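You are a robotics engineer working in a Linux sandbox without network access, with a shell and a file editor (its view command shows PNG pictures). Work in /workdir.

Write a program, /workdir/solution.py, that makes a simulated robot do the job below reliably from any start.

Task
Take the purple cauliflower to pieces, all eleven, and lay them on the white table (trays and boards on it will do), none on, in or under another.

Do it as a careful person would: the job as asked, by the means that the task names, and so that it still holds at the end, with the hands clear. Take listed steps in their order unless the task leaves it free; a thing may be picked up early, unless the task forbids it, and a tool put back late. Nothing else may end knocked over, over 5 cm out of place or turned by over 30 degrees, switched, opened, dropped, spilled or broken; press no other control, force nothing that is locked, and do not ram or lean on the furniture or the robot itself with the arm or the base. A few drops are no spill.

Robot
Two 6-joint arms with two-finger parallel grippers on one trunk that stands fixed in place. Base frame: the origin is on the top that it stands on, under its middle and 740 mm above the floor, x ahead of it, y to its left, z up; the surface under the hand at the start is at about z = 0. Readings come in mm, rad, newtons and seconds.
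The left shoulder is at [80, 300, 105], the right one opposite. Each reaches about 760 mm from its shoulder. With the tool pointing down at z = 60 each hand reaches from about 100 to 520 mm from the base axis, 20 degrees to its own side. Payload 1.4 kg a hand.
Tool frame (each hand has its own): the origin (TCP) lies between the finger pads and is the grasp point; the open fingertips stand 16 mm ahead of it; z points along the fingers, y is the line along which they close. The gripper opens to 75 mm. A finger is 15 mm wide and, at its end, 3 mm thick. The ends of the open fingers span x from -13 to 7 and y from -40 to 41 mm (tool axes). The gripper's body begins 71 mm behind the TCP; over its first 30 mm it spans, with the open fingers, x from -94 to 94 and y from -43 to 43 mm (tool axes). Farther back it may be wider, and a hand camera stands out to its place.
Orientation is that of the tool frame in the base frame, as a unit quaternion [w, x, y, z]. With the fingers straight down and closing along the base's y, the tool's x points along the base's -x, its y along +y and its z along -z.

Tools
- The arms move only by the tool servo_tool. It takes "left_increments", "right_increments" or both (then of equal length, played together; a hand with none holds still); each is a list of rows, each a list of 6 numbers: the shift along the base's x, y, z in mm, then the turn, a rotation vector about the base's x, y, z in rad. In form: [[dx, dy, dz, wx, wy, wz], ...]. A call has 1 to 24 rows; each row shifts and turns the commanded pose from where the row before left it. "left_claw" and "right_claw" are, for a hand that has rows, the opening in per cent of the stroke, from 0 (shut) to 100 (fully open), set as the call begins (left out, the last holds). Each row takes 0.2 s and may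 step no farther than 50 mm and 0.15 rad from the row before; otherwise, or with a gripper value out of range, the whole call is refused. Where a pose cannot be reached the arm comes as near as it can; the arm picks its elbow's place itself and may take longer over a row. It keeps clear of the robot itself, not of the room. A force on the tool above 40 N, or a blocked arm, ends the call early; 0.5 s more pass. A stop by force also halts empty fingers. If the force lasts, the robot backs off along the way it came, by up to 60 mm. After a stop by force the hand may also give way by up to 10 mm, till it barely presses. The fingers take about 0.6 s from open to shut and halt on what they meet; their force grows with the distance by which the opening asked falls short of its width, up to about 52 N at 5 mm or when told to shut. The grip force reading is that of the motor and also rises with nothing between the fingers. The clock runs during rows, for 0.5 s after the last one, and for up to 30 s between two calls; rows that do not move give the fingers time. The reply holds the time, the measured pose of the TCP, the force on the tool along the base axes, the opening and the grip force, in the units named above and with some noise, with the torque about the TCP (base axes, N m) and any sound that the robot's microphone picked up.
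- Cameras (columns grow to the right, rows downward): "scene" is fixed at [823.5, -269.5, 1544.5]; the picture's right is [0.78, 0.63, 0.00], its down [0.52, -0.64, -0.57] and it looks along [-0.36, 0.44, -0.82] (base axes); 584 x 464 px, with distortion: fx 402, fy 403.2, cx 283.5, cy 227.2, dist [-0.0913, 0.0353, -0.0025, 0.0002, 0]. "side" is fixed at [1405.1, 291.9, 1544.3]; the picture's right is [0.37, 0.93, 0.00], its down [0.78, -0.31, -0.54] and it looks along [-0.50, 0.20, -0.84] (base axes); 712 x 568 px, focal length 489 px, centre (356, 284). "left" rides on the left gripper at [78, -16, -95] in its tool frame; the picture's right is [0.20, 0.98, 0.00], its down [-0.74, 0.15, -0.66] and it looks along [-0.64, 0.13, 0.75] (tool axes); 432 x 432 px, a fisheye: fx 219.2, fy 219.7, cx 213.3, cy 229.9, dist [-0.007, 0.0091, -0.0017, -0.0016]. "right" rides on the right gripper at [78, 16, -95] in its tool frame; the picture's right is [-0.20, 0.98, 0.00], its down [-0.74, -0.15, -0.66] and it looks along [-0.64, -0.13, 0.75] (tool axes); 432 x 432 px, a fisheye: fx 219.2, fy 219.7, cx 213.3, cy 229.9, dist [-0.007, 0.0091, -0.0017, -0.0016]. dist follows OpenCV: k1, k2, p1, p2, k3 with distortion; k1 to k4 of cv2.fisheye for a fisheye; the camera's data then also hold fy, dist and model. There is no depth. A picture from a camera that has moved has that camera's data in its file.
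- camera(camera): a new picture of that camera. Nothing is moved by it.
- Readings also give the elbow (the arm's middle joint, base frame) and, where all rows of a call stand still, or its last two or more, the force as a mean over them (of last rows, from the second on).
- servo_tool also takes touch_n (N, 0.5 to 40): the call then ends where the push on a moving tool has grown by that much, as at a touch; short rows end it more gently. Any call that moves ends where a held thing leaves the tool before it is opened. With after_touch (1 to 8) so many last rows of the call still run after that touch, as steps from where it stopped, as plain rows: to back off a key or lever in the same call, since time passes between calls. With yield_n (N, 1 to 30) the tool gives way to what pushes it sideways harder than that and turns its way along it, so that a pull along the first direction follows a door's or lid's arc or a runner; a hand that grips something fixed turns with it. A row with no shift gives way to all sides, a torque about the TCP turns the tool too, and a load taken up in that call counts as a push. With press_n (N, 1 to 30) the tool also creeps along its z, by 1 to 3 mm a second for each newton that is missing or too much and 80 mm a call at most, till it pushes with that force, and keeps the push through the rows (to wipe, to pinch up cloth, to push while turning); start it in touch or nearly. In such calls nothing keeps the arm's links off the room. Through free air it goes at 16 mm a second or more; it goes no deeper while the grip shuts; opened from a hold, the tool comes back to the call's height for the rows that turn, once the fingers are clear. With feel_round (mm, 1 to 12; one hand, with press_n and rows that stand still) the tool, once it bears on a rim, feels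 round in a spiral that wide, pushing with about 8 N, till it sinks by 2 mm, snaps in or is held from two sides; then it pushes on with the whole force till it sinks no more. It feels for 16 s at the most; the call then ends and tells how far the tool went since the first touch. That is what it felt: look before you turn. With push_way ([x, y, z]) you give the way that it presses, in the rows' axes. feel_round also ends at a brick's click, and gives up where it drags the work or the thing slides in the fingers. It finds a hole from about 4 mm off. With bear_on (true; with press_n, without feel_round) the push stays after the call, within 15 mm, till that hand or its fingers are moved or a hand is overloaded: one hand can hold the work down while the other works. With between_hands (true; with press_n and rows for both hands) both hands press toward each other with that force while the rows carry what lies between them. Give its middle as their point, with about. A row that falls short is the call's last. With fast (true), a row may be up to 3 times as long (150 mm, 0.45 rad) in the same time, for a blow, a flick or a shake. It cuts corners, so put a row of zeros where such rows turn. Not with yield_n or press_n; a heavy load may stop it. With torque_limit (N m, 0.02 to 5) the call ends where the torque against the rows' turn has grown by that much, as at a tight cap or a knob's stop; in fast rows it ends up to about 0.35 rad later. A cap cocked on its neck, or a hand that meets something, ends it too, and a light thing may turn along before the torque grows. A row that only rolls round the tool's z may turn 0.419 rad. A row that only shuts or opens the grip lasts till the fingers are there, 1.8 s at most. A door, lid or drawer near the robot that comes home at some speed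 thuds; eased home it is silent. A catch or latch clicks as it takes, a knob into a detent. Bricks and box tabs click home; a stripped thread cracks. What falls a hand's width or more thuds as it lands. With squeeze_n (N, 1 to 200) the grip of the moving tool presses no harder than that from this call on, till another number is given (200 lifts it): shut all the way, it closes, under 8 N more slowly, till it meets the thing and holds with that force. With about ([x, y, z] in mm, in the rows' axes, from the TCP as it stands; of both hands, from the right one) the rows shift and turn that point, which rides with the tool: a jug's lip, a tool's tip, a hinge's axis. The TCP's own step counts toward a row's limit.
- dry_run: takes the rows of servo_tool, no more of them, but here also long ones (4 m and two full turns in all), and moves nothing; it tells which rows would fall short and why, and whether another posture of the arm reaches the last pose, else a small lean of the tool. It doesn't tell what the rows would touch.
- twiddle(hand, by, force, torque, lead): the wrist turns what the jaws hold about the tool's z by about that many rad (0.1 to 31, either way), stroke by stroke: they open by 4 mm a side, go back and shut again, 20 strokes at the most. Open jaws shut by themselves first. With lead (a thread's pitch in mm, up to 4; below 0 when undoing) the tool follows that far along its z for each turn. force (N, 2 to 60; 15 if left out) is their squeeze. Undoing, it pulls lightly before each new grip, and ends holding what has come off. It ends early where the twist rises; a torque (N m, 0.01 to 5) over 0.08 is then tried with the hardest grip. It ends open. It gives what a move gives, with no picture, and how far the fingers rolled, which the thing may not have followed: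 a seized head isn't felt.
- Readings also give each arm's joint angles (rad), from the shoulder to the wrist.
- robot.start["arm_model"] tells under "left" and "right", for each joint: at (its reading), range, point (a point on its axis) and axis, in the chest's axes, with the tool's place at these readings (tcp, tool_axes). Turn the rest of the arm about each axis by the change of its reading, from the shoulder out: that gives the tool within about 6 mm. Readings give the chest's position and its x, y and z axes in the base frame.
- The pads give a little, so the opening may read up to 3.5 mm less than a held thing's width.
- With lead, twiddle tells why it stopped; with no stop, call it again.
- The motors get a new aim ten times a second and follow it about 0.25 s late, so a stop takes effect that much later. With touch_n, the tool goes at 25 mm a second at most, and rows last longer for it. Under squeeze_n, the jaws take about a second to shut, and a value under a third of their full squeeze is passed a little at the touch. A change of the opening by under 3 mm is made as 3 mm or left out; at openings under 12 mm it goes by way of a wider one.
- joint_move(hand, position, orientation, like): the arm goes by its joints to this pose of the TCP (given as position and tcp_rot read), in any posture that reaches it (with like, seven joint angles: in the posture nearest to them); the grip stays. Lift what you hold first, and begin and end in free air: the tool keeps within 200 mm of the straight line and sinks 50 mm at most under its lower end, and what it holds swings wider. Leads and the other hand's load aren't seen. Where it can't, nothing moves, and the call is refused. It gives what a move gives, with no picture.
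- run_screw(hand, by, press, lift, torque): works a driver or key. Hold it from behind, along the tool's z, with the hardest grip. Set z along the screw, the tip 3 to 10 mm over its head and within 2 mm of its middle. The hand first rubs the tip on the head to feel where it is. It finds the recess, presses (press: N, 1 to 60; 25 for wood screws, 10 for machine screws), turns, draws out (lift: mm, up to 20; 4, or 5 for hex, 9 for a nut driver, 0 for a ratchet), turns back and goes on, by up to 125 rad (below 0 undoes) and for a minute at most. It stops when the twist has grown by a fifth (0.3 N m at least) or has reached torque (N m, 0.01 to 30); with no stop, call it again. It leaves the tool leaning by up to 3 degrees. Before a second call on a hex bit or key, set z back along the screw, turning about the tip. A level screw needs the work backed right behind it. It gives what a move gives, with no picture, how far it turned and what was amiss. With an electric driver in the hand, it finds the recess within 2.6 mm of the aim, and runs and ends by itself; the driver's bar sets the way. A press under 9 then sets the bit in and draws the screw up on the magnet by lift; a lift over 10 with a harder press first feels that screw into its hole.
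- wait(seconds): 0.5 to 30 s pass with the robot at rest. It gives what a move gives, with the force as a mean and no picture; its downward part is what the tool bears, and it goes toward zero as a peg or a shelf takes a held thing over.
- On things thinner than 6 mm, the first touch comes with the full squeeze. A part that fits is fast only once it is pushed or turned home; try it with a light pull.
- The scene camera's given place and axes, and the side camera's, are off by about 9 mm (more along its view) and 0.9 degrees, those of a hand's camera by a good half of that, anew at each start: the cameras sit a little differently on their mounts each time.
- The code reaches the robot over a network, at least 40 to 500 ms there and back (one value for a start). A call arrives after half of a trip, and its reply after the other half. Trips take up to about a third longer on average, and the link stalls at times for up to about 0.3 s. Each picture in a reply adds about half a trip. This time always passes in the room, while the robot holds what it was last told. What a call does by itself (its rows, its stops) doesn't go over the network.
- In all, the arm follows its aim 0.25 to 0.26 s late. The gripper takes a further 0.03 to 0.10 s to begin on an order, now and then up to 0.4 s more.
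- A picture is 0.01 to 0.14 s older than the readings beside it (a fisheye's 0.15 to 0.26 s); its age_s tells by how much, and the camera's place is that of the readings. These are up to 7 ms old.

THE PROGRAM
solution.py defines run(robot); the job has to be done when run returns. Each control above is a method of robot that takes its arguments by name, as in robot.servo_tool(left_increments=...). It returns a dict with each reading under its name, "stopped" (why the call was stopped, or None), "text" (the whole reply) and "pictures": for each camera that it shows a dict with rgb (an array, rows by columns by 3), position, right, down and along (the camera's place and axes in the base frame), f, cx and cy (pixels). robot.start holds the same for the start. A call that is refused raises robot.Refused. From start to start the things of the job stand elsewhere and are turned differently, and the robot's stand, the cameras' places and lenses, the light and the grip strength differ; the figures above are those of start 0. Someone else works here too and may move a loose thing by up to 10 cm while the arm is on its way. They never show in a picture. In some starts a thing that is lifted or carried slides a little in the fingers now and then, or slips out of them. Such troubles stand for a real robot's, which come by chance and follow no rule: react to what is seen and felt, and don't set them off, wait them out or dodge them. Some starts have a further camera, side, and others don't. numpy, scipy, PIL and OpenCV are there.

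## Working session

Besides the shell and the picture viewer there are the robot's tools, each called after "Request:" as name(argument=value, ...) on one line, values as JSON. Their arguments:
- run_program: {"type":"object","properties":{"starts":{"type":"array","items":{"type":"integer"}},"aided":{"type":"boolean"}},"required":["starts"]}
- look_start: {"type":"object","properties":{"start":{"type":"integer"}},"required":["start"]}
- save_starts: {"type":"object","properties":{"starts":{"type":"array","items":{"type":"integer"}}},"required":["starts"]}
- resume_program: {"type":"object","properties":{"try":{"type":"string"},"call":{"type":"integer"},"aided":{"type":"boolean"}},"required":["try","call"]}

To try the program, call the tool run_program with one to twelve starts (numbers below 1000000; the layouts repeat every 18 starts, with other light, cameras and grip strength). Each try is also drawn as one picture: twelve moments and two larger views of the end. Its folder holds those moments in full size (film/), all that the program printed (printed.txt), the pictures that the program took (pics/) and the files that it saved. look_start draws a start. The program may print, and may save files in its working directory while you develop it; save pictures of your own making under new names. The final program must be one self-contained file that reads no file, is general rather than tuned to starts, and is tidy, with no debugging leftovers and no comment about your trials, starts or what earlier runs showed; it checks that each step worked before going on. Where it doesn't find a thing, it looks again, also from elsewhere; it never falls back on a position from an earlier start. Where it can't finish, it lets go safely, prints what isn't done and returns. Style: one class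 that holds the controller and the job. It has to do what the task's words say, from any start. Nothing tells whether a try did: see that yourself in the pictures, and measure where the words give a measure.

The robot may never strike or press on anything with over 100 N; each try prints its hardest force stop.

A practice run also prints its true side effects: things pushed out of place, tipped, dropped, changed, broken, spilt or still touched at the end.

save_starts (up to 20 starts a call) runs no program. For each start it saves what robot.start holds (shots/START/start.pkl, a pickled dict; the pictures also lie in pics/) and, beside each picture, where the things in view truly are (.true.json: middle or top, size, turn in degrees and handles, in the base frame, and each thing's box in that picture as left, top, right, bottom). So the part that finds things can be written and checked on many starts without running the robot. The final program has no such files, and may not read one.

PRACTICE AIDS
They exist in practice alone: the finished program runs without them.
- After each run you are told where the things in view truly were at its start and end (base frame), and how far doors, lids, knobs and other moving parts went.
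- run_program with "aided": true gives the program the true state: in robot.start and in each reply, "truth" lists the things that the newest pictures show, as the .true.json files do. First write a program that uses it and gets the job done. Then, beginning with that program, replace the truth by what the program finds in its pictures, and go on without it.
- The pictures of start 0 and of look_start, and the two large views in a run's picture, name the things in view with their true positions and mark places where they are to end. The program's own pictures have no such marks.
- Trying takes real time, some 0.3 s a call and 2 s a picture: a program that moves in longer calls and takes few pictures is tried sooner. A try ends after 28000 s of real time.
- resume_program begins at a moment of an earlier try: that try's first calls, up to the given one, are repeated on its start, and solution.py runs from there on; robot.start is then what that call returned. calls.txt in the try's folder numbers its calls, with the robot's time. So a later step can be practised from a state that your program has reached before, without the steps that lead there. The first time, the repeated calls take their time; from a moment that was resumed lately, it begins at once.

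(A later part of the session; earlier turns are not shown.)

```bash
cd /workdir && cat src/vision.py src/face.py src/find.py
```

```text
# ---------------------------------------------------------------- pictures

def make_view(picture, fingers=()):
    """A picture with its camera's data and its masks. The fingers are lists of points in the camera's frame."""
    rgb = np.asarray(picture['rgb']).astype(np.float32)
    soft = cv2.GaussianBlur(rgb, (0, 0), 0.7)
    white = soft[(soft.min(2) > 0.75 * soft.max(2)) & (soft.min(2) > 0.6 * np.percentile(soft, 85))]
    if len(white) > 1000:
        soft *= np.median(white.mean(1, keepdims=True) / white, 0)
    red, green, blue = soft[..., 0], soft[..., 1], soft[..., 2]
    purple = (np.minimum(red, blue) - green) / (np.maximum(red, blue) + 15)
    yellow = ((red + green) / 2 - blue) / (red + 15) * (green > 0.62 * red)
    mask = cv2.morphologyEx((purple > 0.11).astype(np.uint8), cv2.MORPH_OPEN, np.ones((2, 2)))
    view = SimpleNamespace(
        grey=rgb.mean(2), soft=soft, purple=purple, yellow=yellow,
        mask=cv2.morphologyEx(mask, cv2.MORPH_CLOSE, np.ones((7, 7))),
        dark=((soft.max(2) < 0.42 * np.percentile(soft, 85)) & (purple < 0.11)).astype(np.float32),
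        focal=np.array([picture['f'], picture.get('fy', picture['f'])]), centre=np.array([picture['cx'], picture['cy']]),
        fisheye=picture.get('model') == 'fisheye', dist=np.array(picture.get('dist', np.zeros(5)), float),
        pose=pose(picture['position'], square(np.column_stack([picture['right'], picture['down'], picture['along']]))))
    view.fingers = np.zeros_like(view.grey)
    for points in fingers:
        cv2.fillConvexPoly(view.fingers, cv2.convexHull(project(view, points).astype(np.int32)), 1)
    view.fingers = ndimage.maximum_filter(view.fingers, 9)
    return view


def project(view, points):
    """Pixels of points that are given in the camera's frame."""
    k = view.dist
    if view.fisheye:
        off = np.hypot(points[..., 0], points[..., 1]) + 1e-9
        angle = np.arctan2(off, points[..., 2])
        a = np.minimum(angle ** 2, 2.0)
        flat = points[..., :2] * (angle * (1 + a * (k[0] + a * (k[1] + a * (k[2] + a * k[3])))) / off)[..., None]
    else:
        x, y = points[..., 0] / points[..., 2], points[..., 1] / points[..., 2]
        r = np.minimum(x * x + y * y, 2.0)
        gain = 1 + r * (k[0] + r * (k[1] + r * k[4]))
        flat = np.stack([x * gain + 2 * k[2] * x * y + k[3] * (r + 2 * x * x),
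                         y * gain + 2 * k[3] * x * y + k[2] * (r + 2 * y * y)], -1)
    return flat * view.focal + view.centre


def rays(view, pixels):
    """Directions, in the camera's frame, in which pixels are seen."""
    want = flat = (np.asarray(pixels, float) - view.centre) / view.focal
    for _ in range(8):
        size = norm(flat, axis=-1, keepdims=True) + 1e-9
        way = np.concatenate([flat * np.sin(size) / size, np.cos(size)] if view.fisheye else [flat, size * 0 + 1], -1)
        flat = flat + want - (project(view, way) - view.centre) / view.focal
    return unit(way)


def sample(image, pixels):
    pixels = np.asarray(pixels, float)
    return ndimage.map_coordinates(image, [pixels[..., 1], pixels[..., 0]], order=1, mode='nearest')


def within(view, pixels, margin=3):
    return ((pixels > margin) & (pixels < np.array(view.grey.shape[::-1]) - 1 - margin)).all(-1)


def contrast(image, mask, scale):
    """The detail of a picture at one scale inside a mask, evened out in strength."""
    def blur(values, sigma):
        return cv2.GaussianBlur(values * mask, (0, 0), sigma) / (cv2.GaussianBlur(mask, (0, 0), sigma) + 1e-4)
    detail = blur(image, 0.3 * scale) - blur(image, 1.2 * scale)
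    return detail / (np.sqrt(blur(detail ** 2, 2 * scale)) + 0.03)


def render(view, T, parts):
    """Draws the purple of the parts of a head at T in the camera's frame: its mask, its shade and the cells seen."""
    eye = inv(T)[:3, 3]
    facing = (unit(eye - SHAPE.cells) * SHAPE.normals).sum(1)
    seen = np.flatnonzero(np.isin(SHAPE.owner, list(parts)) & (facing > -0.1))
    for name in parts:
        hidden = hidden_by(SHAPE.bodies[name], SHAPE.cells[seen] + 2 * SHAPE.normals[seen], eye)
        seen = seen[~hidden | (SHAPE.owner[seen] == name)]
    seen = seen[np.argsort(-norm(SHAPE.cells[seen] - eye, axis=1))]
    corners = np.round(16 * project(view, apply(T, SHAPE.nodes))).astype(np.int32)[SHAPE.quads[seen]]
    shade = np.zeros_like(view.grey)
    for quad, value in zip(corners, 1 + SHAPE.shade[seen]):
        cv2.fillConvexPoly(shade, quad, value, cv2.LINE_4, 4)
    return (shade > 0).astype(np.float32), shade, seen, facing[seen]


def edge_matches(view, image, pixels, out, reach, least):
    """The pixels where an image falls off most steeply along the outward directions, and whether it does so enough."""
    steps = np.arange(-reach - 2, reach + 2.1, 0.5)
    line = pixels[:, None] + out[:, None] * steps[:, None]
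    values = sample(cv2.GaussianBlur(image.astype(np.float32), (0, 0), 1.0), line)
    drop = values[:, :-8] - values[:, 8:]
    best = (drop * (1 - 0.25 * np.abs(steps[4:-4]) / reach)).argmax(1)
    near = np.clip(drop - 0.6 * drop[np.arange(len(drop)), best, None], 0, None) * (np.abs(np.arange(drop.shape[1]) - best[:, None]) < 5)
    found = pixels + out * (near @ steps[4:-4] / (near.sum(1) + 1e-9))[:, None]
    return found, (near.max(1, initial=0) > 0.4 * least) & (sample(view.fingers, found) < 0.5) & within(view, found)


def outline_matches(view, T, mask, seen, reach):
    """Points on the drawn purple's outline, its outward direction there, and where the real outline lies, if it does."""
    points = SHAPE.nodes[np.unique(SHAPE.quads[seen])]
    pixels = project(view, apply(T, points))
    soft = cv2.GaussianBlur(cv2.morphologyEx(mask, cv2.MORPH_CLOSE, np.ones((7, 7))), (0, 0), 2.0)
    level = sample(soft, pixels)
    rim = np.flatnonzero((level < 0.68) & within(view, pixels) & (sample(view.fingers, pixels) < 0.5))
    rim = rim[np.argsort(level[rim])]
    rim = rim[np.unique(pixels[rim] // 5, axis=0, return_index=True)[1]]
    out = -unit(np.stack([sample(slope, pixels[rim]) for slope in np.gradient(soft)[::-1]], -1))
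    return points[rim], out, *edge_matches(view, view.mask, pixels[rim], out, reach, 0.55)


def board_matches(view, B, reach):
    """Likewise for the outline of the board, whose top is at B in the camera's frame."""
    eye, points, outward = inv(B)[:3, 3], [], []
    for way in (X, Y, -X, -Y):
        edge = way * BOARD - Z * BOARD * (eye @ way > np.abs(way) @ BOARD)
        points.append(edge + np.linspace(-0.9, 0.9, 25)[:, None] * np.cross(Z, way) * BOARD)
        outward.append(np.tile(way, (25, 1)))
    points, outward = np.vstack(points), np.vstack(outward)
    pixels = project(view, apply(B, points))
    out = unit(project(view, apply(B, points + np.cross(Z, outward))) - pixels)[:, ::-1] * [-1, 1]
    found, good = edge_matches(view, view.yellow.clip(0, None), pixels, out, reach, 0.17)
    return points, out, found, good & (sample(view.mask + view.dark, found + 3 * out) < 0.5) & within(view, pixels)


def patch_matches(real, drawn, pixels, reach):
    """Where the patches of the drawn picture round some pixels lie in the real one, and how alike they are."""
    half = 8 + reach // 3
    pad = half + reach
    real, drawn = np.pad(real, pad), np.pad(drawn, pad)
    found, alike = pixels.copy(), np.zeros(len(pixels))
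    for i, (x, y) in enumerate(np.round(pixels).astype(int) + pad):
        score = cv2.matchTemplate(real[y - pad:y + pad + 1, x - pad:x + pad + 1],
                                  drawn[y - half:y + half + 1, x - half:x + half + 1], cv2.TM_CCORR_NORMED)
        _, best, _, (u, v) = cv2.minMaxLoc(score)
        if 0 < u < 2 * reach and 0 < v < 2 * reach:
            low, high = score[[v, v - 1], [u - 1, u]], score[[v, v + 1], [u + 1, u]]
            found[i] += np.array([u, v]) - reach + 0.5 * (high - low) / (2 * best - low - high + 1e-9)
            alike[i] = best
    return found, alike


def track(view, T, B, parts, slack=(10.0, 0.08), reaches=(27, 12, 5, 3)):
    """Fits the poses of the head (T) and of the board that it lies on (B, or None) in the camera's frame to a picture.

    Returns both, and the share of the head's outline that fits."""
    start, light, real_mask = T, np.log(view.grey + 10), view.mask.astype(np.float32)
    middle = np.mean([SHAPE.bodies[name].middle for name in parts], 0)
    trust = np.r_[np.repeat(1 / np.array(slack), 3), 0.02, 0.02, 2]
    for reach in reaches:
        mask, shade, seen, facing = render(view, T, parts)
        edge, out, found, good = outline_matches(view, T, mask, seen, reach)
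        if good.sum() < 8:
            return start, B, 0.0
        cells = SHAPE.cells[seen[facing > 0.3]]
        pixels = project(view, apply(T, cells))
        pick = np.flatnonzero(within(view, pixels) & (sample(ndimage.minimum_filter(mask, 7), pixels) > 0.5))
        pick = pick[np.unique(pixels[pick] // (9 + reach // 3), axis=0, return_index=True)[1]]
        scale = 2.8 + 0.08 * reach
        real, drawn = contrast(light, real_mask, scale) * real_mask, contrast(shade, mask, scale) * mask
        spots, alike = patch_matches(real, drawn, pixels[pick], reach)
        matches = [(edge, out, found, 0.6 * good)]
        matches += [(cells[pick], np.tile(way, (len(pick), 1)), spots, np.clip(3 * (alike - 0.45), 0, 1)) for way in np.eye(2)]
        rim = board_matches(view, T if B is None else B, reach + 2)
        matches.append((*rim[:3], rim[3] * (B is not None)))
        points, ways, targets, weight = (np.concatenate(column) for column in zip(*matches))
        on_board = np.arange(len(points)) >= len(points) - len(rim[0])
        for width in np.geomspace(reach, 0.7 + reach / 20, 12):
            plane = T if B is None else B
            there, pivot = np.where(on_board[:, None], apply(plane, points), apply(T, points)), apply(T, middle)
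            now = project(view, there)
            slopes = 10 * np.stack([((project(view, there + 0.1 * way) - now) * ways).sum(1) for way in (X, Y, Z)], 1)
            miss = ((targets - now) * ways).sum(1)
            off = np.where(on_board | (np.arange(len(points)) < len(edge)), miss, norm(targets - now, axis=1))
            w = weight / (1 + (off / width) ** 2) / max(1, width / 3)
            turning = np.cross(there - pivot, slopes)
            sliding = np.c_[slopes @ plane[:3, :2], turning @ plane[:3, 2]] * on_board[:, None]
            back = np.r_[apply(start, middle) - pivot, rotvec(start[:3, :3] @ T[:3, :3].T), 0, 0, 0]
            rows = np.vstack([np.c_[slopes, turning, sliding] * w[:, None], np.diag(trust)])
            step = np.linalg.lstsq(rows, np.r_[miss * w, back * trust], rcond=None)[0]
            motion = pose(step[:3]) @ about(pivot, step[3:6])
            T = motion @ T
            if B is not None:
                B = motion @ pose(B[:3, :2] @ step[6:8]) @ about(pivot, step[8] * B[:3, 2]) @ B
    pixel = norm(apply(T, middle)) / view.focal[0]
    return T, B, float(np.mean(good / (1 + (miss[:len(edge)] / max(1.5, 1.2 / pixel)) ** 2)))


@functools.lru_cache(None)
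def face_edges(parts):
    """Points round what is left of the upright cut face and round its hole, the outward direction and a weight for each."""
    drawn = np.zeros((440, 640), np.uint8)
    for corners, value in [(FACE[name], 1) for name in set(parts) & set(FACE)] + [(HOLE, 0)]:
        drawn = cv2.morphologyEx(drawn, cv2.MORPH_CLOSE, np.ones((5, 5)))
        cv2.fillPoly(drawn, [np.round(4 * (np.reshape(corners, (-1, 2)) + [60, 10])).astype(np.int32)], value)
    rim = np.vstack([ring[::8 if len(ring) > 200 else 5, 0] for ring in cv2.findContours(drawn, cv2.RETR_LIST, cv2.CHAIN_APPROX_NONE)[0]])
    down, right = np.gradient(cv2.GaussianBlur(drawn.astype(np.float32), (0, 0), 3))
    out = -unit(np.c_[sample(right, rim), np.zeros(len(rim)), sample(down, rim)])
    points = np.c_[rim[:, 0] / 4 - 60, np.zeros(len(rim)), rim[:, 1] / 4 - 10]
    return points, out, np.where(norm(points - [-15, 0, 17], axis=1) < 8.5, 1.5, 1)


def track_face(view, T, parts, slack=(10.0, 0.08)):
    """Fits the head's pose in the camera's frame to the edges of its cut face. Returns it, and the share that fits."""
    points, outward, worth = face_edges(parts)
    pit = np.array([[-18.5, 0, 19.7], [-16, 0, 18.7], [-13.5, 0, 17], [-21, 0, 14], [-15, 0, 11], [-5, 0, 11], [-7, 0, 18], [-10, 0, 23]])
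    middle, start = points.mean(0), T
    crowns = SHAPE.cells[render(view, T, parts)[2]]
    crowns = crowns[::len(crowns) // 120 + 1]
    purple = cv2.GaussianBlur(np.maximum(view.mask, 0.6 * np.maximum(view.dark, view.fingers)), (0, 0), 1.5)
    light = cv2.GaussianBlur(np.log(view.soft + 30), (0, 0), 0.8)
    slopes = [np.gradient(light[..., colour])[::-1] for colour in range(3)]
    cream = cv2.GaussianBlur(1 - np.maximum(view.dark, view.purple > 0.11).astype(np.float32), (0, 0), 1.0)

    def rounded(pixels):
        return tuple(np.moveaxis(np.round(pixels).astype(int).clip(0, np.array(light.shape[1::-1]) - 1), -1, 0)[::-1])

    def seen_at(T):
        pixels = project(view, apply(T, points))
        along = unit(project(view, apply(T, points + 0.5 * np.cross(Y, outward))) - pixels)[..., ::-1] * [-1, 1]
        return pixels, along * np.sign(dot(along, project(view, apply(T, points + 0.5 * outward)) - pixels))[..., None]

    def edginess(pixels, out):
        at = rounded(pixels)
        drop = np.array([-right[at] * out[..., 0] - down[at] * out[..., 1] for right, down in slopes])
        twist = np.array([right[at] * out[..., 1] - down[at] * out[..., 0] for right, down in slopes])
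        strength = np.maximum(drop - np.abs(twist), -0.5 * drop - np.abs(twist)).max(0).clip(0, None)
        return strength / (strength + 0.02) * cream[rounded(pixels - 2.5 * out)]

    def pit_depth(T):
        level = light[..., 1][rounded(project(view, apply(T, pit)))]
        return np.clip((np.sort(level[..., 3:])[..., 1] - level[..., :3].mean(-1) - 0.5 * np.ptp(level[..., 3:], axis=-1)) / 0.3, 0, 1)

    def merit(T):
        off = inv(start) @ T
        far = (norm(apply(off, middle) - middle, axis=-1) / slack[0]) ** 2 + (norm(rotvec(off), axis=-1) / slack[1]) ** 2
        crowned = purple[rounded(project(view, apply(T, crowns)))].sum(-1) / (len(crowns) + 20)
        return edginess(*seen_at(T)) @ worth / worth.sum() + 0.15 * pit_depth(T) + 0.3 * crowned - 0.003 * far

    def moved(T, x):
        return T @ pose(x[..., :3]) @ pose(pit[1]) @ pose(axes=rot(x[..., 3:])) @ pose(-pit[1])

    def refined(T):
        for reach in (5, 3, 2):
            pixels, out = seen_at(T)
            steps = np.arange(-reach, reach + 0.1, 0.5)
            profile = edginess(pixels[:, None] + out[:, None] * steps[:, None], out[:, None])
            share = np.clip(profile - 0.8 * profile.max(1, keepdims=True), 0, None) * (np.abs(steps - steps[profile.argmax(1), None]) < 2)
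            found, weight = pixels + out * (share @ steps / (share.sum(1) + 1e-9))[:, None], profile.max(1) * worth

            def misses(x):
                miss = dot(project(view, apply(moved(T, x), points)) - found, out)
                off = inv(start) @ moved(T, x)
                return np.r_[weight * miss / np.sqrt(1 + np.abs(miss)), (apply(off, middle) - middle) / slack[0], rotvec(off) / slack[1]]

            T = moved(T, least_squares(misses, np.zeros(6), x_scale=np.repeat([1, 0.02], 3), max_nfev=8).x)
        return T

    sight = unit(apply(start, pit[1]))
    sides = np.arange(-3 * slack[0] - 6, 3 * slack[0] + 6, 1.0)
    shifted_poses = pose(np.stack(np.meshgrid(sides, sides), -1).reshape(-1, 2) @ frame(sight, Y)[:, :2].T) @ start
    promise = merit(shifted_poses) + 0.3 * pit_depth(shifted_poses)
    random, fits = np.random.default_rng(0), []
    for _ in range(3):
        tried = shifted_poses[promise.argmax(), None]
        promise[norm(shifted_poses[:, :3, 3] - tried[0, :3, 3], axis=1) < 7] = -9
        for spread in (1.3, 0.8, 0.5, 0.3, 0.15):
            x = random.normal(size=(700, 7)) * np.r_[np.full(3, 0.4 + spread / 2), np.full(3, spread * slack[1]), spread * slack[0]]
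            parents = np.resize(tried, (700, 4, 4))
            tried = np.vstack([tried, pose(x[:, 6:] * unit(apply(parents, pit[1]))) @ moved(parents, x[:, :6])])
            tried = tried[np.argsort(-merit(tried))[:int(20 * spread)]]
        fits.append(refined(tried[0]))
    T = max(fits, key=merit)
    covered = sample(view.dark, seen_at(T)[0]).mean()
    return T, float(edginess(*seen_at(T)).mean() / max(0.6, 1 - covered) + 0.1 * (pit_depth(T) - 0.7))


def blobs(view, least):
    """The purple patches of a picture, the largest first, each as its pixels."""
    count, labels, stats, _ = cv2.connectedComponentsWithStats(view.mask)
    order = [i for i in np.argsort(-stats[:, cv2.CC_STAT_AREA]) if i and stats[i, cv2.CC_STAT_AREA] >= least]
    return [np.argwhere(labels == i)[:, ::-1].astype(float) for i in order]


def at_height(view, camera, pixels, height):
    """Where the rays through pixels meet a level plane."""
    ways = rays(view, pixels) @ camera[:3, :3].T
    return camera[:3, 3] + ways * ((height - camera[2, 3]) / np.minimum(ways[..., 2:], -0.02))


def find_board(view, camera, near):
    """The pose of the top of the yellow board round a point, roughly; None if there is none."""
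    grid = np.stack(np.meshgrid(np.arange(-240, 241, 3.0), np.arange(-240, 241, 3.0), [0]), -1)[:, :, 0] + [*near[:2], BOARD[2]]
    pixels = project(view, apply(inv(camera), grid))
    known = within(view, pixels) & (sample(view.dark + view.mask, pixels) < 0.5)
    vote = (np.clip((sample(view.yellow, pixels) - 0.22) * 10, -1, 1) * known).astype(np.float32)
    tried = []
    for turn in np.radians(np.arange(0, 180, 4)):
        inside = (np.abs((grid - grid[80, 80])[25:-25, 25:-25] @ rot(turn * Z)) < BOARD).all(-1)
        _, score, _, (u, v) = cv2.minMaxLoc(cv2.filter2D(vote, -1, inside.astype(np.float32) / inside.sum()))
        tried.append((score, pose(grid[v, u], rot(turn * Z))))
    score, B = max(tried, key=lambda item: item[0])
    return B if score > 0.25 else None


def recognise(view, camera, blob, parts, rests, board):
    """Finds the head that makes a purple patch by trying it in each resting pose at every turn round the vertical."""
    real = np.zeros_like(view.grey)
    real[blob[:, 1].astype(int), blob[:, 0].astype(int)] = 1
    tried = []
    for rest in rests:
        for turn in np.radians(np.arange(0, 360, 15)):
            T = pose(axes=rot(turn * Z)) @ rest
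            dome = apply(T, SHAPE.cells[np.isin(SHAPE.owner, list(parts))]).mean(0)
            T = pose(at_height(view, camera, blob.mean(0), dome[2]) - dome) @ T
            for again in (True, False):
                mask = render(view, inv(camera) @ T, parts)[0]
                if again and mask.any():
                    real_at, drawn_at = at_height(view, camera, [blob.mean(0), np.argwhere(mask).mean(0)[::-1]], dome[2])
                    T = pose(real_at - drawn_at) @ T
            tried.append(((mask * real).sum() / np.maximum(mask, real).sum(), T))
    best, B = (None, None, 0.0), None if board is None else inv(camera) @ board
    for _, T in sorted(tried, key=lambda item: -item[0])[:8]:
        best = max(best, track(view, inv(camera) @ T, B, parts, (10, 0.1), (20, 10, 5, 3)), key=lambda fit: fit[2])
        if best[2] > 0.7:
            break
    return best


def aligned(view, T, parts):
    """A rough pose of the head in the camera's frame, moved so that it covers the purple patch that suits it best."""
    drawn = np.argwhere(render(view, T, parts)[0] > view.fingers)[:, ::-1]
    near = [blob for blob in blobs(view, len(drawn) / 3) if len(drawn) and norm(blob.mean(0) - drawn.mean(0)) < 130]
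    if not near:
        return T
    middle = apply(T, np.mean([SHAPE.bodies[name].middle for name in parts], 0))
    was, now = rays(view, [drawn.mean(0), near[0].mean(0)])
    scale = np.clip(np.sqrt(len(drawn) / len(near[0])), 0.7, 1.4)
    return pose(scale * rot(np.cross(was, now)) @ middle - middle) @ T


def recount(view, starts, B, parts, loose, slack):
    """Like track, from some starts, for a head that may have other florets than was thought. Also returns its parts.

    Of the florets that it was thought to have, a number were heard to come loose."""
    middle, thought = np.array([15, -25, 25]), len(parts)
    pixel = norm(apply(starts[0], middle)) / view.focal[0]
    near = np.max([render(view, T, FLORETS)[0] for T in starts], 0)
    near = (ndimage.maximum_filter(near, int(24 / pixel)) > 0) & (view.fingers == 0)

    def fit(parts):
        fits = []
        for start in starts:
            T, board, score = track(view, start, B, parts, slack)
            drawn = render(view, T, parts)[0]
            wrong = ndimage.binary_opening((drawn != view.mask) & near, iterations=round(1.3 / pixel)).sum() * pixel ** 2
            off = np.array([norm(apply(T, middle) - apply(start, middle)), apart(T, start)[1]]) / slack
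            unheard = max(thought - len(parts) - loose, len(parts) - thought, 0)
            fits.append(SimpleNamespace(found=(T, board, score, parts), drawn=drawn, cost=wrong + 40 * off @ off + 200 * unheard - 200 * score))
        return min(fits, key=lambda fit: fit.cost)

    best = fit(parts)
    for _ in range(4):
        T, _, _, parts = best.found
        rivals = []
        for changed in (parts.replace(name, '') if name in parts else name + parts for name in FLORETS):
            differs = (render(view, T, changed)[0] != best.drawn) & near
            if (differs & (best.drawn != view.mask)).sum() > max(0.3 * differs.sum(), 60 / pixel ** 2):
                rivals.append(fit(changed))
        rival = min(rivals, key=lambda fit: fit.cost, default=best)
        if rival.cost > best.cost - 60:
            break
        best = rival
    return best.found


def fingertip(view, apex, root):
    """The pixel of a dark fingertip's apex before a light ground, near where apex and root of the finger are expected."""
    along = unit(apex - root)
    across = np.array([-along[1], along[0]])
    ahead, aside = np.arange(-45, 30, 0.25), np.arange(-32, 32.1, 0.25)
    strip = sample(cv2.GaussianBlur(view.grey, (0, 0), 0.5), apex + ahead[:, None, None] * along + aside[:, None] * across)
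    light, dark, base = np.percentile(strip[-120:], 60), np.percentile(strip[:80], 8), slice(0, 40)
    for _ in range(2):
        labels, count = ndimage.label(strip < (light + dark) / 2)
        sizes = np.bincount(labels[base].ravel(), minlength=count + 2)
        finger = labels == 1 + sizes[1:].argmax()
        top = np.flatnonzero(finger.any(1)).max(initial=0)
        if not 60 < top < len(ahead) - 24:
            return None
        column = np.nonzero(finger[top - 6:top + 1])[1].mean()
        light = np.median(strip[top + 8:top + 24, max(0, int(column) - 20):int(column) + 20])
        dark, base = np.percentile(strip[top - 60:top][finger[top - 60:top]], 25), slice(top - 60, top - 20)
    return apex + ahead[top] * along + (aside[0] + 0.25 * column) * across


def true_mount(view, mount, gap):
    """Corrects a hand camera's pose in the tool's frame by where the two fingertips show; None if they do not fit."""
    tips = np.array([[7, side * (gap / 2 + 1.3), 16] for side in (-1, 1)])
    expected = [project(view, apply(inv(mount), points)) for points in (tips, tips * [1, 1.12, 1] - 30 * Z)]
    seen = [fingertip(view, apex, root) for apex, root in zip(*expected)]
    if seen[0] is None or seen[1] is None:
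        return None

    def moved(x):
        return pose(mount[:3, 3] + x[:3], rot(np.radians(x[3:])) @ mount[:3, :3])

    def misses(x):
        return np.r_[(project(view, apply(inv(moved(x)), tips)) - seen).ravel() / 0.4, x[:3] / 6, x[3:] / 0.4]

    fit = least_squares(misses, np.zeros(6))
    return moved(fit.x) if np.abs(fit.fun).max() < 3 else None
```

```bash
cd /workdir && cat dev/x.py dev/f2.py dev/b.sh dev/final.sh dev/lg.sh dev/mock.py dev/t27.py; (timeout 500 python dev/t27.py ACEFHJ left 0,-0.2,0.2 > tmp/t27l.txt 2>&1 &) ; timeout 500 python dev/t27.py ACEFHJ right 0,-0.2,0.2; cat tmp/t27l.txt
```

```text
import pickle,time,traceback,os
np.set_printoptions(suppress=True,precision=1,linewidth=200)
SHOTS=[];FOL=[];VERB=[0]
def heard(r): return ' '.join(l[6:] for l in r.get('text','').split('\n') if l.startswith('heard'))
def ii(v): return ','.join('%d'%round(x) for x in v)
def ff(v): return ','.join('%.2f'%x for x in v)
class Done(BaseException): pass
class Dev(Cook):
    def __init__(s,robot,state=None):
        s.n=0;s.stop=None;s.last=''
        if state:
            s.__dict__.update(pickle.load(open('/workdir/dev/st/%s.pkl'%state,'rb')));s.robot=robot;s.now.update({k:v for k,v in robot.start.items() if k!='pictures'});s.stop=None;s.key=state.rsplit('_',1)[0]+'r';s.failures.setdefault('S',0);s.__dict__.setdefault('loose',0);s.__dict__.setdefault('doubt',False);s.__dict__.setdefault('hold',core_grip(s.carrier or 'left',''))
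            if 'by_core' in s.__dict__: s.held=CORE if s.__dict__.pop('by_core') else getattr(s,'held',None) if s.carrier else None
        else:
            Cook.__init__(s,robot);s.key='%s%d'%(TAG,int(abs(robot.start['pictures']['scene']['position'][0]*10))%10000)
        print('key',s.key)
    def p(s,*a): print(*a,end=' | ')
    def call(s,control,**a):
        s.n+=1;r=Cook.call(s,control,**a)
        if r.get('stopped') and 'as much as was asked' not in r['stopped']: s.p('STOP',r['stopped'][11:].split(';')[0][:110].replace('the ',''))
        if heard(r): s.p('<%s>'%heard(r).strip())
        return r
    def keep(s,name=None):
        os.makedirs('/workdir/dev/st',exist_ok=True)
        pickle.dump({k:v for k,v in s.__dict__.items() if k not in('robot','seen','stop','now')}|{'now':{k:v for k,v in s.now.items() if k!='pictures'}},open('/workdir/dev/st/%s_%s.pkl'%(s.key,name or s.n),'wb'))
    def step(s,name):
        s.keep();print('\n@%d t%d %s:'%(s.n,s.now['time'],s.parts),end=' ')
        if s.stop and s.stop(s): raise Done
        return Cook.step(s,name)
    def picture(s,h):
        s.seen=Cook.picture(s,h);return s.seen
    def follow(s,h,*a,**k):
        old=s.head[h];parts=s.parts;ob=s.board.get(h);r=Cook.follow(s,h,*a,**k);FOL.append(dict(good=r,q={x:s.angles(x) for x in HANDS},tools={x:s.tool(x) for x in HANDS},heads=dict(s.head),carrier=s.carrier,sag={x:s.sag(x) for x in HANDS},n=s.n,h=h,old=old,new=s.head[h],board=ob,parts=parts,a=a,k=k,cam=s.seen[1],gap=s.gap(h),score=SC[0],tool=s.tool(h),pic=s.now['pictures'][h]));d=inv(old)@s.head[h];c=[20,-30,30];e=norm(apply(d,c)-c)
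        if VERB[0]>1 or not r or k.get('guesses') or e>(25 if k.get('count') else 6): s.p('see',h[0],'%.2f'%SC[0],ii(apply(d,c)-c),'%d°'%np.degrees(norm(rotvec(d))),'' if r else 'BAD')
        if parts!=s.parts: s.p('CENSUS',s.parts)
        if VERB[0]>1 or not r or parts!=s.parts: s.shot(h,'%d'%s.n)
        return r
    def identify(s,h,spot,side):
        r=Cook.identify(s,h,spot,side);s.p('id',h[0],ii(spot),r,'%.2f'%SC[1],*((ii(s.head[h][:3,3]),'yaw%d'%np.degrees(np.arctan2(s.head[h][1,0],s.head[h][0,0])),'up',ff(s.head[h][2,:3])) if r else ()));s.shot(h,'id%d'%s.n);return r
    def shot(s,h,text=''):
        view,cam=s.seen;im=view.soft.clip(0,255).astype(np.uint8)[...,::-1].copy();c=np.array([216,216])
        if h in s.head:
            T=inv(cam)@s.head[h];m=render(view,T,s.parts)[0];cv2.drawContours(im,cv2.findContours((m>0.5).astype(np.uint8),cv2.RETR_LIST,cv2.CHAIN_APPROX_NONE)[0],-1,(0,255,0),1)
            c=project(view,apply(T,np.mean([SHAPE.bodies[n].middle for n in s.parts],0))).astype(int).clip(135,297)
            if inv(T)[1,3]>0:
                for q in project(view,apply(T,face_edges(s.parts)[0])): cv2.circle(im,tuple(q.astype(int).tolist()),0,(0,0,255),-1)
        im=im[c[1]-135:c[1]+135,c[0]-135:c[0]+135].copy();cv2.putText(im,'%s %s %.2f'%(h[0],text,SC[0]),(3,14),0,0.5,(0,0,255),1);SHOTS.append(im)
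    def calibrate(s,h,e=None):
        Cook.calibrate(s,h,e)
        if e or VERB[0]>1: s.p('cal',*(ii(np.degrees(s.ideal[x].home-s.arm[x].home)) for x in HANDS),'mount',*('%d:%s'%(len(s.mounts[x]),ii(s.mount[x][:3,3]-s.nominal[x][:3,3])) for x in HANDS))
    def tips(s,h,grip=None):
        T=inv(s.head[h])@s.tool(h);k=(grip.side if grip else -1)*Y*(s.gap(h)/2+1.5)
        return '%s/%s g%.0f'%(ii(apply(T,TIP+k)),ii(apply(T,TIP-k)),s.gap(h))
    def choose(s,*a):
        r=Cook.choose(s,*a);s.chosen=r[0];return r
    def touch(s,h,grip):
        s.p(grip.name+h[0],'f%.1f s%d'%(grip.fault,grip.side)+('' if s.carrier else ' c%.0f'%s.chosen));Cook.touch(s,h,grip);s.p(s.tips(h,grip))
    def take(s,h,grip):
        Cook.take(s,h,grip)
        if VERB[0]>1 and grip.name!=CORE:
            old=dict(s.head);s.follow(h,(5,.05));s.shot(h,grip.name);s.p('took',s.tips(h,grip));s.head=old
        else: s.p('g%.0f'%s.gap(h))
    def work_in(s,h,grip,force,rock=0.,tilt=0.):
        Cook.work_in(s,h,grip,force,rock,tilt)
        if VERB[0]>1 and grip.name!='D':
            old=dict(s.head);s.p('w%d'%force,s.tips(h,grip));s.follow(h,(4,.04));s.p('=',s.tips(h,grip));s.head=old
        if grip.name in 'DB' and rock: s.p('w%d'%force,s.tips(h,grip).split('/')[0],'g%.0f'%s.gap(h))
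    def turn_head(s): s.p('TURN');Cook.turn_head(s);s.p('yaw%d'%np.degrees(np.arctan2(s.head['left'][1,0],s.head['left'][0,0])))
    def present(s,*a):
        r=Cook.present(s,*a);T=s.head[s.carrier];s.p('st%.0f'%SC[2],ii(T[:3,3]),'up%.1f'%T[2,2]);return r
    def inspect(s): s.p('INSPECT');Cook.inspect(s);s.p('%.2f'%SC[0]);s.shot(OTHER[s.carrier],'insp%d'%s.n)
    def secure(s,h): s.p('SECURE');Cook.secure(s,h)
    def exert(s,h,f,pt,tools=None):
        r=Cook.exert(s,h,f,pt,tools);s.forces=getattr(s,'forces',[(0,0,0)])[-1:]+[(norm(f),norm(s.force(h)),tools is not None)];return r
    def pull(s,h,root):
        r=Cook.pull(s,h,root);s.p('pull',r,'F%d (%d:%d)%s'%(s.forces[-1][0],*s.forces[-2][:2],' wig'*s.forces[-1][2]),'g%.0f,%.0f'%(s.gap(h),s.gap(OTHER[h])))
        return r
    def holds_well(s,h,*a):
        r=Cook.holds_well(s,h,*a);off=inv(s.hold.pose)@inv(s.head[h])@s.tool(h);s.p('hold' if r else 'HOLD','%.2f'%SC[0],ii(apply(off,TIP)-TIP),ii(np.degrees(rotvec(off)))+'°','g%.1f'%s.gap(h))
        if VERB[0]: s.shot(h,'hold%d'%s.n)
        return r
    def attempt(s,*a): return Cook.attempt(*a)
    def patches(s,h):
        r=Cook.patches(s,h);new=[ii(p[:2]) for p,_ in r if s.room_at(p)>45 and s.room_by_head(p)>90]
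        if new: s.p('new',*new)
        return r
    def lay(s,h):
        Cook.lay(s,h);s.p('lay',ii(s.laid[-1]))
SC=[0,0,0]
def _wrap(f,i,k):
    def g(*a,**kw):
        r=f(*a,**kw);SC[k]=r[i];return r
    return g
track=_wrap(track,2,0);recount=_wrap(recount,2,0);track_face=_wrap(track_face,1,0);recognise=_wrap(recognise,2,1);stage=_wrap(stage,2,2)
def go(g,stop=None,f=None):
    g.stop=stop;t=time.process_time()
    try: (f or g.work)()
    except Done: pass
    except Exception: print('\nCRASH',traceback.format_exc()[-700:])
    print('\nEND @%d t%d cpu%d'%(g.n,g.now['time'],time.process_time()-t),g.parts);ims=SHOTS[-24:];cols=6
    while ims and len(ims)%cols: ims.append(0*ims[0])
    if ims: cv2.imwrite('/workdir/tmp/m_%s.png'%g.key,np.vstack([np.hstack(ims[i:i+cols]) for i in range(0,len(ims),cols)]))
    pickle.dump(FOL,open('/workdir/tmp/f_%s.pkl'%g.key,'wb'))
    print('\n'*2500)
def at_follow(robot,state,n,file=None):
    g=Dev(robot,state);r=[r for r in pickle.load(open('/workdir/tmp/%s.pkl'%(file or 'f_'+state.split('_')[0]),'rb')) if r['n']==n][0]
    for h in HANDS: g.told[h]=g.reading(h);g.aim[h]=g.tool(h);g.head[h]=g.tool(h)@inv(r['tools'][h])@r['heads'][h]
    g.parts=r['parts'];return g
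def wrench(g,h,root):
    H=g.head[h];f=g.force(h);m=1000*np.array(g.now[h+'_moment'])+np.cross(g.tool(h)[:3,3]-apply(H,root),f)
    return H[:3,:3].T@f,H[:3,:3].T@m
TAG='d'
def run(robot):
    VERB[0]=1;g=Dev(robot);go(g,lambda s:sum(s.failures.values())>7)
#!/bin/bash
cd /workdir/src; cat head.py tables.py geom.py shape.py vision.py find.py face.py arm.py grips.py stage.py ctl.py job.py > ../solution.py; cd ../dev; cat x.py "$@" >> ../solution.py
#!/bin/bash
cd /workdir/src; cat head.py tables.py geom.py shape.py vision.py find.py face.py arm.py grips.py stage.py ctl.py job.py run.py > ../solution.py
#!/bin/bash
# lg.sh run "starts" [all]
for s in $2; do echo "== $s $(head -1 runs/$1_start$s/printed.txt)"; grep -v '^$' runs/$1_start$s/printed.txt | sed 's/took [^|]*| //; s/ | /|/g; s/Trouble: the/T:/; s/ t[0-9]* / /; s/STOP row . (\(.\)[a-z]* hand): held thing left tool/LEFT\1/g; s/STOP row . (\(.\)[a-z]* hand): arm was blocked/BLOCKED\1/g; s/ 0,0,0 0° BAD/!/g; s/pull True /+/; s/pull False F0 /-/; s/see \([lr]\) /\1/g' | if [ -z "$3" ]; then grep -E 'T:|Trouble|BLOCKED|LEFT|thud|CENSUS|BACK|TURN|CRASH|END|Not done|Error'; else cat; fi | cut -c1-${W:-260}; done
import sys,json,os
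os.environ['OMP_NUM_THREADS']='1';os.environ['OPENBLAS_NUM_THREADS']='1'
for _f in 'head tables geom shape vision find face arm grips stage ctl+job'.split(): exec(compile(''.join(open('/workdir/src/%s.py'%_g).read() for _g in _f.split('+')),_f,'exec'))
exec(open('/workdir/dev/x.py').read());TAG='m'
def Mtruth(t):
    c=[x for x in t if x['name']=='purple cauliflower'][0];return pose(c['centre'],rot(np.radians(c['yaw'])*Z))@pose([0,19.5,-19.5])
class Robot:
    class Refused(Exception): pass
    def __init__(r,n):
        r.start=pickle.load(open('/workdir/shots/%d/start.pkl'%n,'rb'));r.M=None
        for f in ('scene','side','left','right'):
            try: r.M=Mtruth(json.load(open('/workdir/shots/%d/pics/000_%s.true.json'%(n,f)))['things']);break
            except Exception: pass
        r.t=0;r.worst=0
    def servo_tool(r,**a):
        g=r.g;out=dict(stopped=None,text='')
        for h in HANDS:
            if h+'_increments' not in a: continue
            q=g.angles(h);T=r.T[h]
            for row in a[h+'_increments']:
                assert norm(row[:3])<=50 and norm(row[3:])<=.15
                T=pose(T[:3,3]+row[:3],rot(row[3:])@T[:3,:3]);q2=inverse(g.ideal[h],T,q,0)
                if q2 is None: r.miss+=1
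                else: q=q2
            r.T[h]=T;P=forward(g.ideal[h],q)[0];x=Rotation.from_matrix(P[:3,:3]).as_quat();j=np.zeros(7);j[JOINTS]=q
            out.update({h+'_position':P[:3,3],h+'_tcp_rot':[x[3],*x[:3]],h+'_joint angles':j})
            if h+'_claw' in a: out[h+'_finger_gap']=a[h+'_claw']*.75 or 36
            n=len(a[h+'_increments'])
        r.t+=.2*n+.7;out['time']=r.t
        if r.miss: print('MISS%d'%r.miss,end=' ');r.miss=0
        return out
class Mock(Dev):
    def __init__(s,robot):
        Cook.__init__(s,robot);s.n=0;s.key='m';robot.g=s;robot.T=dict(s.aim);robot.miss=0;s.stop=None
    def keep(s,*a): pass
    def shot(s,*a): pass
    def follow(s,*a,**k): return True
    def patches(s,h): return []
    def look_down(s,h,t):
        s.travel(h,s.eye_pose(h,np.array([*t,0.]),330));return [(apply(s.robot.M,[20,-37,35]),5000)]
    def identify(s,h,spot,side):
        s.travel(h,s.eye_pose(h,spot,215,side));M=s.robot.M;s.head=dict.fromkeys(HANDS,M);s.p(ii(M[:3,3]),'yaw%d'%np.degrees(np.arctan2(M[1,0],M[0,0])))
        if 'D' in s.parts: s.tray=M@pose([20.6,-37.4,0]);s.board=dict.fromkeys(HANDS,s.tray)
        s.calibrate(h);return True
    def touch(s,h,grip):
        s.p(grip.name,h[0],'f%.1f s%d'%(grip.fault,grip.side),'' if s.carrier else 'cost%.1f'%s.chosen);Cook.touch(s,h,grip)
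    def take(s,h,grip): Cook.take(s,h,grip)
    def holds_well(s,h,*a): return True
    def exert(s,h,f,pt,tools=None):
        if tools is None: return Cook.exert(s,h,f,pt,tools)
        return Cook.exert(s,h,0*f,pt,tools)
    def work_in(s,h,grip,force,rock=0.,tilt=0.):
        Cook.work_in(s,h,grip,force,rock,tilt);s.loose+=tilt>.12
    def raise_up(s,h,name):
        if name!='D': return Cook.raise_up(s,h,name)
        pts=s.points_on(h,name);s.line(h,pose(45*Z)@s.aim[h]);s.note_parts(s.parts.replace('D',''));s.load[h]=pts;s.robot.M=s.head[h];return False
    def pull(s,h,name):
        s.brace(HANDS);s.exert(h,27*Z,root_of(name));return True
if __name__=='__main__':
  for n in map(int,sys.argv[1:]):
    print('\n== start',n,end='');r=Robot(n)
    if r.M is None: continue
    g=Mock(r);t=time.time()
    try: g.work()
    except Exception: print(traceback.format_exc()[-900:])
    print('\nend',g.parts,'t%d cpu%d'%(r.t,time.time()-t))
exec(open('dev/mock.py').read().split("if __name__")[0])
order=''.join(GRIPS)
r=Robot(0);g=Mock(r)
for name in sys.argv[1]:
  parts=order[order.index(name):]+'K'
  for holder in sys.argv[2].split(','):
    print(name,holder,end=': ')
    for gr in grips_on(name,parts,[float(x) for x in sys.argv[3].split(',')]):
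        if gr.fault>12: continue
        arms=[g.arm[holder],g.arm[OTHER[holder]]]
        T,_,c=stage(arms,core_grip(holder,parts).pose,gr.pose[None],np.zeros(1),root_of(name),PULL,Z,np.random.default_rng(0),g.angles(holder))
        lag=[np.abs(strain(a,posture(a,T@P)[0],apply(T,root_of(name)),PULL*T[:3,2])).max() for a,P in zip(arms,(core_grip(holder,parts).pose,gr.pose))]
        print('[%s s%d f%.1f c%.1f lag%.2f z%d]'%(ff(gr.pose[:2,2]),gr.side,gr.fault,c,max(lag),T[2,3]),end=' ')
    print()
A right: [-0.87,0.50 s-1 f0.0 c6.2 lag0.42 z200] [-0.98,-0.18 s1 f0.0 c15.5 lag0.51 z344] [-0.75,0.66 s-1 f2.4 c6.5 lag0.45 z176] [-1.00,0.02 s1 f0.8 c21.0 lag0.53 z258] [-0.95,0.32 s-1 f0.4 c6.2 lag0.43 z198] [-0.93,-0.37 s1 f0.4 c15.2 lag0.51 z386] 
C right: [-0.77,0.64 s-1 f1.6 c6.8 lag0.44 z305] [-1.00,-0.00 s1 f5.0 c14.4 lag0.47 z440] [-0.62,0.78 s-1 f4.4 c8.0 lag0.48 z123] [-0.98,0.20 s1 f5.1 c19.6 lag0.48 z130] [-0.88,0.48 s-1 f4.4 c6.2 lag0.43 z202] [-0.98,-0.20 s1 f8.9 c15.6 lag0.49 z380] 
E right: [-0.16,0.72 s-1 f0.0 c5.6 lag0.35 z206] [-0.05,0.83 s-1 f0.5 c6.6 lag0.44 z215] [-0.27,0.58 s-1 f0.4 c5.5 lag0.36 z184] 
F right: [-0.21,0.98 s-1 f0.7 c8.3 lag0.49 z148] [-0.79,0.62 s1 f8.1 c9.1 lag0.45 z249] [-0.01,1.00 s-1 f4.7 c8.5 lag0.49 z219] [-0.65,0.76 s1 f8.5 c7.5 lag0.42 z310] [-0.40,0.92 s-1 f0.5 c8.0 lag0.48 z141] [-0.89,0.45 s1 f10.6 c13.4 lag0.48 z237] 
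H right: [0.25,0.97 s-1 f0.0 c11.5 lag0.48 z327] [-0.43,0.90 s1 f9.8 c7.2 lag0.43 z258] [0.44,0.90 s-1 f0.5 c13.4 lag0.49 z288] [-0.25,0.97 s1 f6.8 c7.4 lag0.44 z268] [0.05,1.00 s-1 f0.4 c8.8 lag0.49 z282] 
J right: [0.75,0.67 s-1 f0.1 c8.8 lag0.46 z193] [0.14,0.99 s1 f11.0 c11.1 lag0.40 z331] [0.86,0.51 s-1 f0.7 c6.9 lag0.45 z188] [0.33,0.94 s1 f9.4 c14.1 lag0.48 z332] [0.60,0.80 s-1 f0.5 c10.0 lag0.46 z251] 
A left: [-0.87,0.50 s-1 f0.0 c9.2 lag0.48 z133] [-0.98,-0.18 s1 f0.0 c5.5 lag0.44 z137] [-0.75,0.66 s-1 f2.4 c9.9 lag0.48 z219] [-1.00,0.02 s1 f0.8 c5.6 lag0.44 z107] [-0.95,0.32 s-1 f0.4 c8.3 lag0.48 z121] [-0.93,-0.37 s1 f0.4 c5.4 lag0.44 z128] 
C left: [-0.77,0.64 s-1 f1.6 c10.4 lag0.49 z169] [-1.00,-0.00 s1 f5.0 c6.8 lag0.47 z141] [-0.62,0.78 s-1 f4.4 c10.9 lag0.47 z210] [-0.98,0.20 s1 f5.1 c6.8 lag0.47 z129] [-0.88,0.48 s-1 f4.4 c9.4 lag0.48 z163] [-0.98,-0.20 s1 f8.9 c6.9 lag0.47 z160] 
E left: [-0.16,0.72 s-1 f0.0 c5.7 lag0.43 z220] [-0.05,0.83 s-1 f0.5 c6.0 lag0.37 z235] [-0.27,0.58 s-1 f0.4 c5.9 lag0.38 z241] 
F left: [-0.21,0.98 s-1 f0.7 c9.7 lag0.41 z374] [-0.79,0.62 s1 f8.1 c9.2 lag0.49 z161] [-0.01,1.00 s-1 f4.7 c8.0 lag0.41 z350] [-0.65,0.76 s1 f8.5 c10.7 lag0.49 z269] [-0.40,0.92 s-1 f0.5 c13.3 lag0.48 z259] [-0.89,0.45 s1 f10.6 c8.0 lag0.49 z156] 
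H left: [0.25,0.97 s-1 f0.0 c6.7 lag0.41 z228] [-0.43,0.90 s1 f9.8 c11.6 lag0.49 z317] [0.44,0.90 s-1 f0.5 c7.0 lag0.38 z258] [-0.25,0.97 s1 f6.8 c12.3 lag0.49 z285] [0.05,1.00 s-1 f0.4 c7.9 lag0.39 z319] 
J left: [0.75,0.67 s-1 f0.1 c7.5 lag0.43 z262] [0.14,0.99 s1 f11.0 c8.2 lag0.48 z204] [0.86,0.51 s-1 f0.7 c8.5 lag0.45 z264] [0.33,0.94 s1 f9.4 c7.7 lag0.47 z167] [0.60,0.80 s-1 f0.5 c7.1 lag0.37 z289] 
```

```bash
cd /workdir && sed -i 's/^    def holds_well(s,h,\*a): return True/    def holds_well(s,h,*a): return True\n    def inspect(s): s.p("INSPECT");Cook.inspect(s)/' dev/mock.py && (timeout 550 python dev/mock.py 1 > tmp/mk1.txt 2>&1 &) ; timeout 550 python dev/mock.py 12; sleep 5; cat tmp/mk1.txt
```

```text
== start 12
@0 t0 ABCDEFGHIJK: 363,-116,12 yaw-171 | cal 0,0,0,0,0,0 0,0,0,0,0,0 mount 1:2,4,-3 1:8,-1,-4 | 
@5 t17 ABCDEFGHIJK: D r f0.4 s1 cost0.5 | lay 409,-237 | 
@32 t73 ABCEFGHIJK: G l f1.8 s1 cost2.2 | 
@49 t103 ABCEFGHIJK: st1 294,2,115 up1.0 | K r f0.0 s-1  | 
@63 t133 ABCEFGHIJK: st5 427,-22,249 up0.4 | G l f0.0 s1  | lay 424,252 | 
@84 t181 ABCEFHIJK: st6 451,-6,241 up0.7 | B l f0.0 s-1  | MISS5 MISS2 lay 528,255 | 
@111 t246 ACEFHIJK: st12 374,-68,139 up0.3 | I l f0.4 s1  | lay 316,219 | 
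@131 t289 ACEFHJK: st6 385,11,194 up0.8 | A l f0.0 s-1  | SECURE | lay 471,149 | 
@154 t338 CEFHJK: st8 303,-85,160 up0.5 | C l f1.6 s-1  | lay 374,95 | 
@172 t377 EFHJK: st6 419,-13,217 up0.8 | E l f0.0 s-1  | lay 252,124 | 
@191 t419 FHJK: st9 364,-79,158 up0.1 | F l f0.5 s-1  | lay 477,44 | 
@208 t456 HJK: st10 365,16,186 up0.4 | H l f1.9 s-1  | lay 580,169 | 
@228 t500 JK: st8 438,3,183 up-0.0 | J l f0.7 s-1  | lay 168,35 | 
@248 t545 K: INSPECT | st1 411,12,91 up0.9 | 
@251 t558 K: 
@252 t562 K: lay 538,-228 | 
end K t579 cpu7

== start 1
@0 t0 ABCDEFGHIJK: 168,-31,12 yaw87 | cal 0,0,0,0,0,0 0,0,0,0,0,0 mount 1:-4,-3,-1 1:6,-2,4 | 
@5 t19 ABCDEFGHIJK: D l f0.4 s1 cost0.5 | lay 286,162 | 
@33 t80 ABCEFGHIJK: G r f0.4 s-1 cost0.5 | 
@50 t111 ABCEFGHIJK: st1 381,-38,112 up1.0 | K l f0.0 s1  | 
@64 t142 ABCEFGHIJK: st5 402,82,196 up0.3 | G r f0.0 s1  | lay 427,-254 | 
@86 t194 ABCEFHIJK: st6 358,35,108 up0.3 | B r f0.0 s-1  | lay 533,-254 | 
@113 t258 ACEFHIJK: st11 385,-14,194 up0.5 | I r f0.0 s1  | lay 319,-229 | 
@134 t304 ACEFHJK: st6 308,37,117 up0.2 | A r f0.0 s1  | SECURE | lay 387,-147 | 
@157 t355 CEFHJK: st12 443,8,117 up0.2 | C r f5.1 s1  | lay 548,-149 | 
@176 t398 EFHJK: st6 207,34,231 up0.9 | E r f0.4 s-1  | lay 476,-73 | 
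@194 t438 FHJK: st17 278,24,206 up-0.4 | F r f1.9 s-1  | lay 225,-182 | 
@213 t480 HJK: st7 310,15,252 up1.0 | H r f0.0 s-1  | lay 471,-187 | 
@232 t525 JK: st8 412,64,310 up0.8 | J r f0.5 s-1  | lay 234,-74 | 
@251 t571 K: INSPECT | st1 318,4,93 up0.9 | 
@254 t583 K: 
@255 t588 K: lay 397,239 | 
end K t606 cpu8
```

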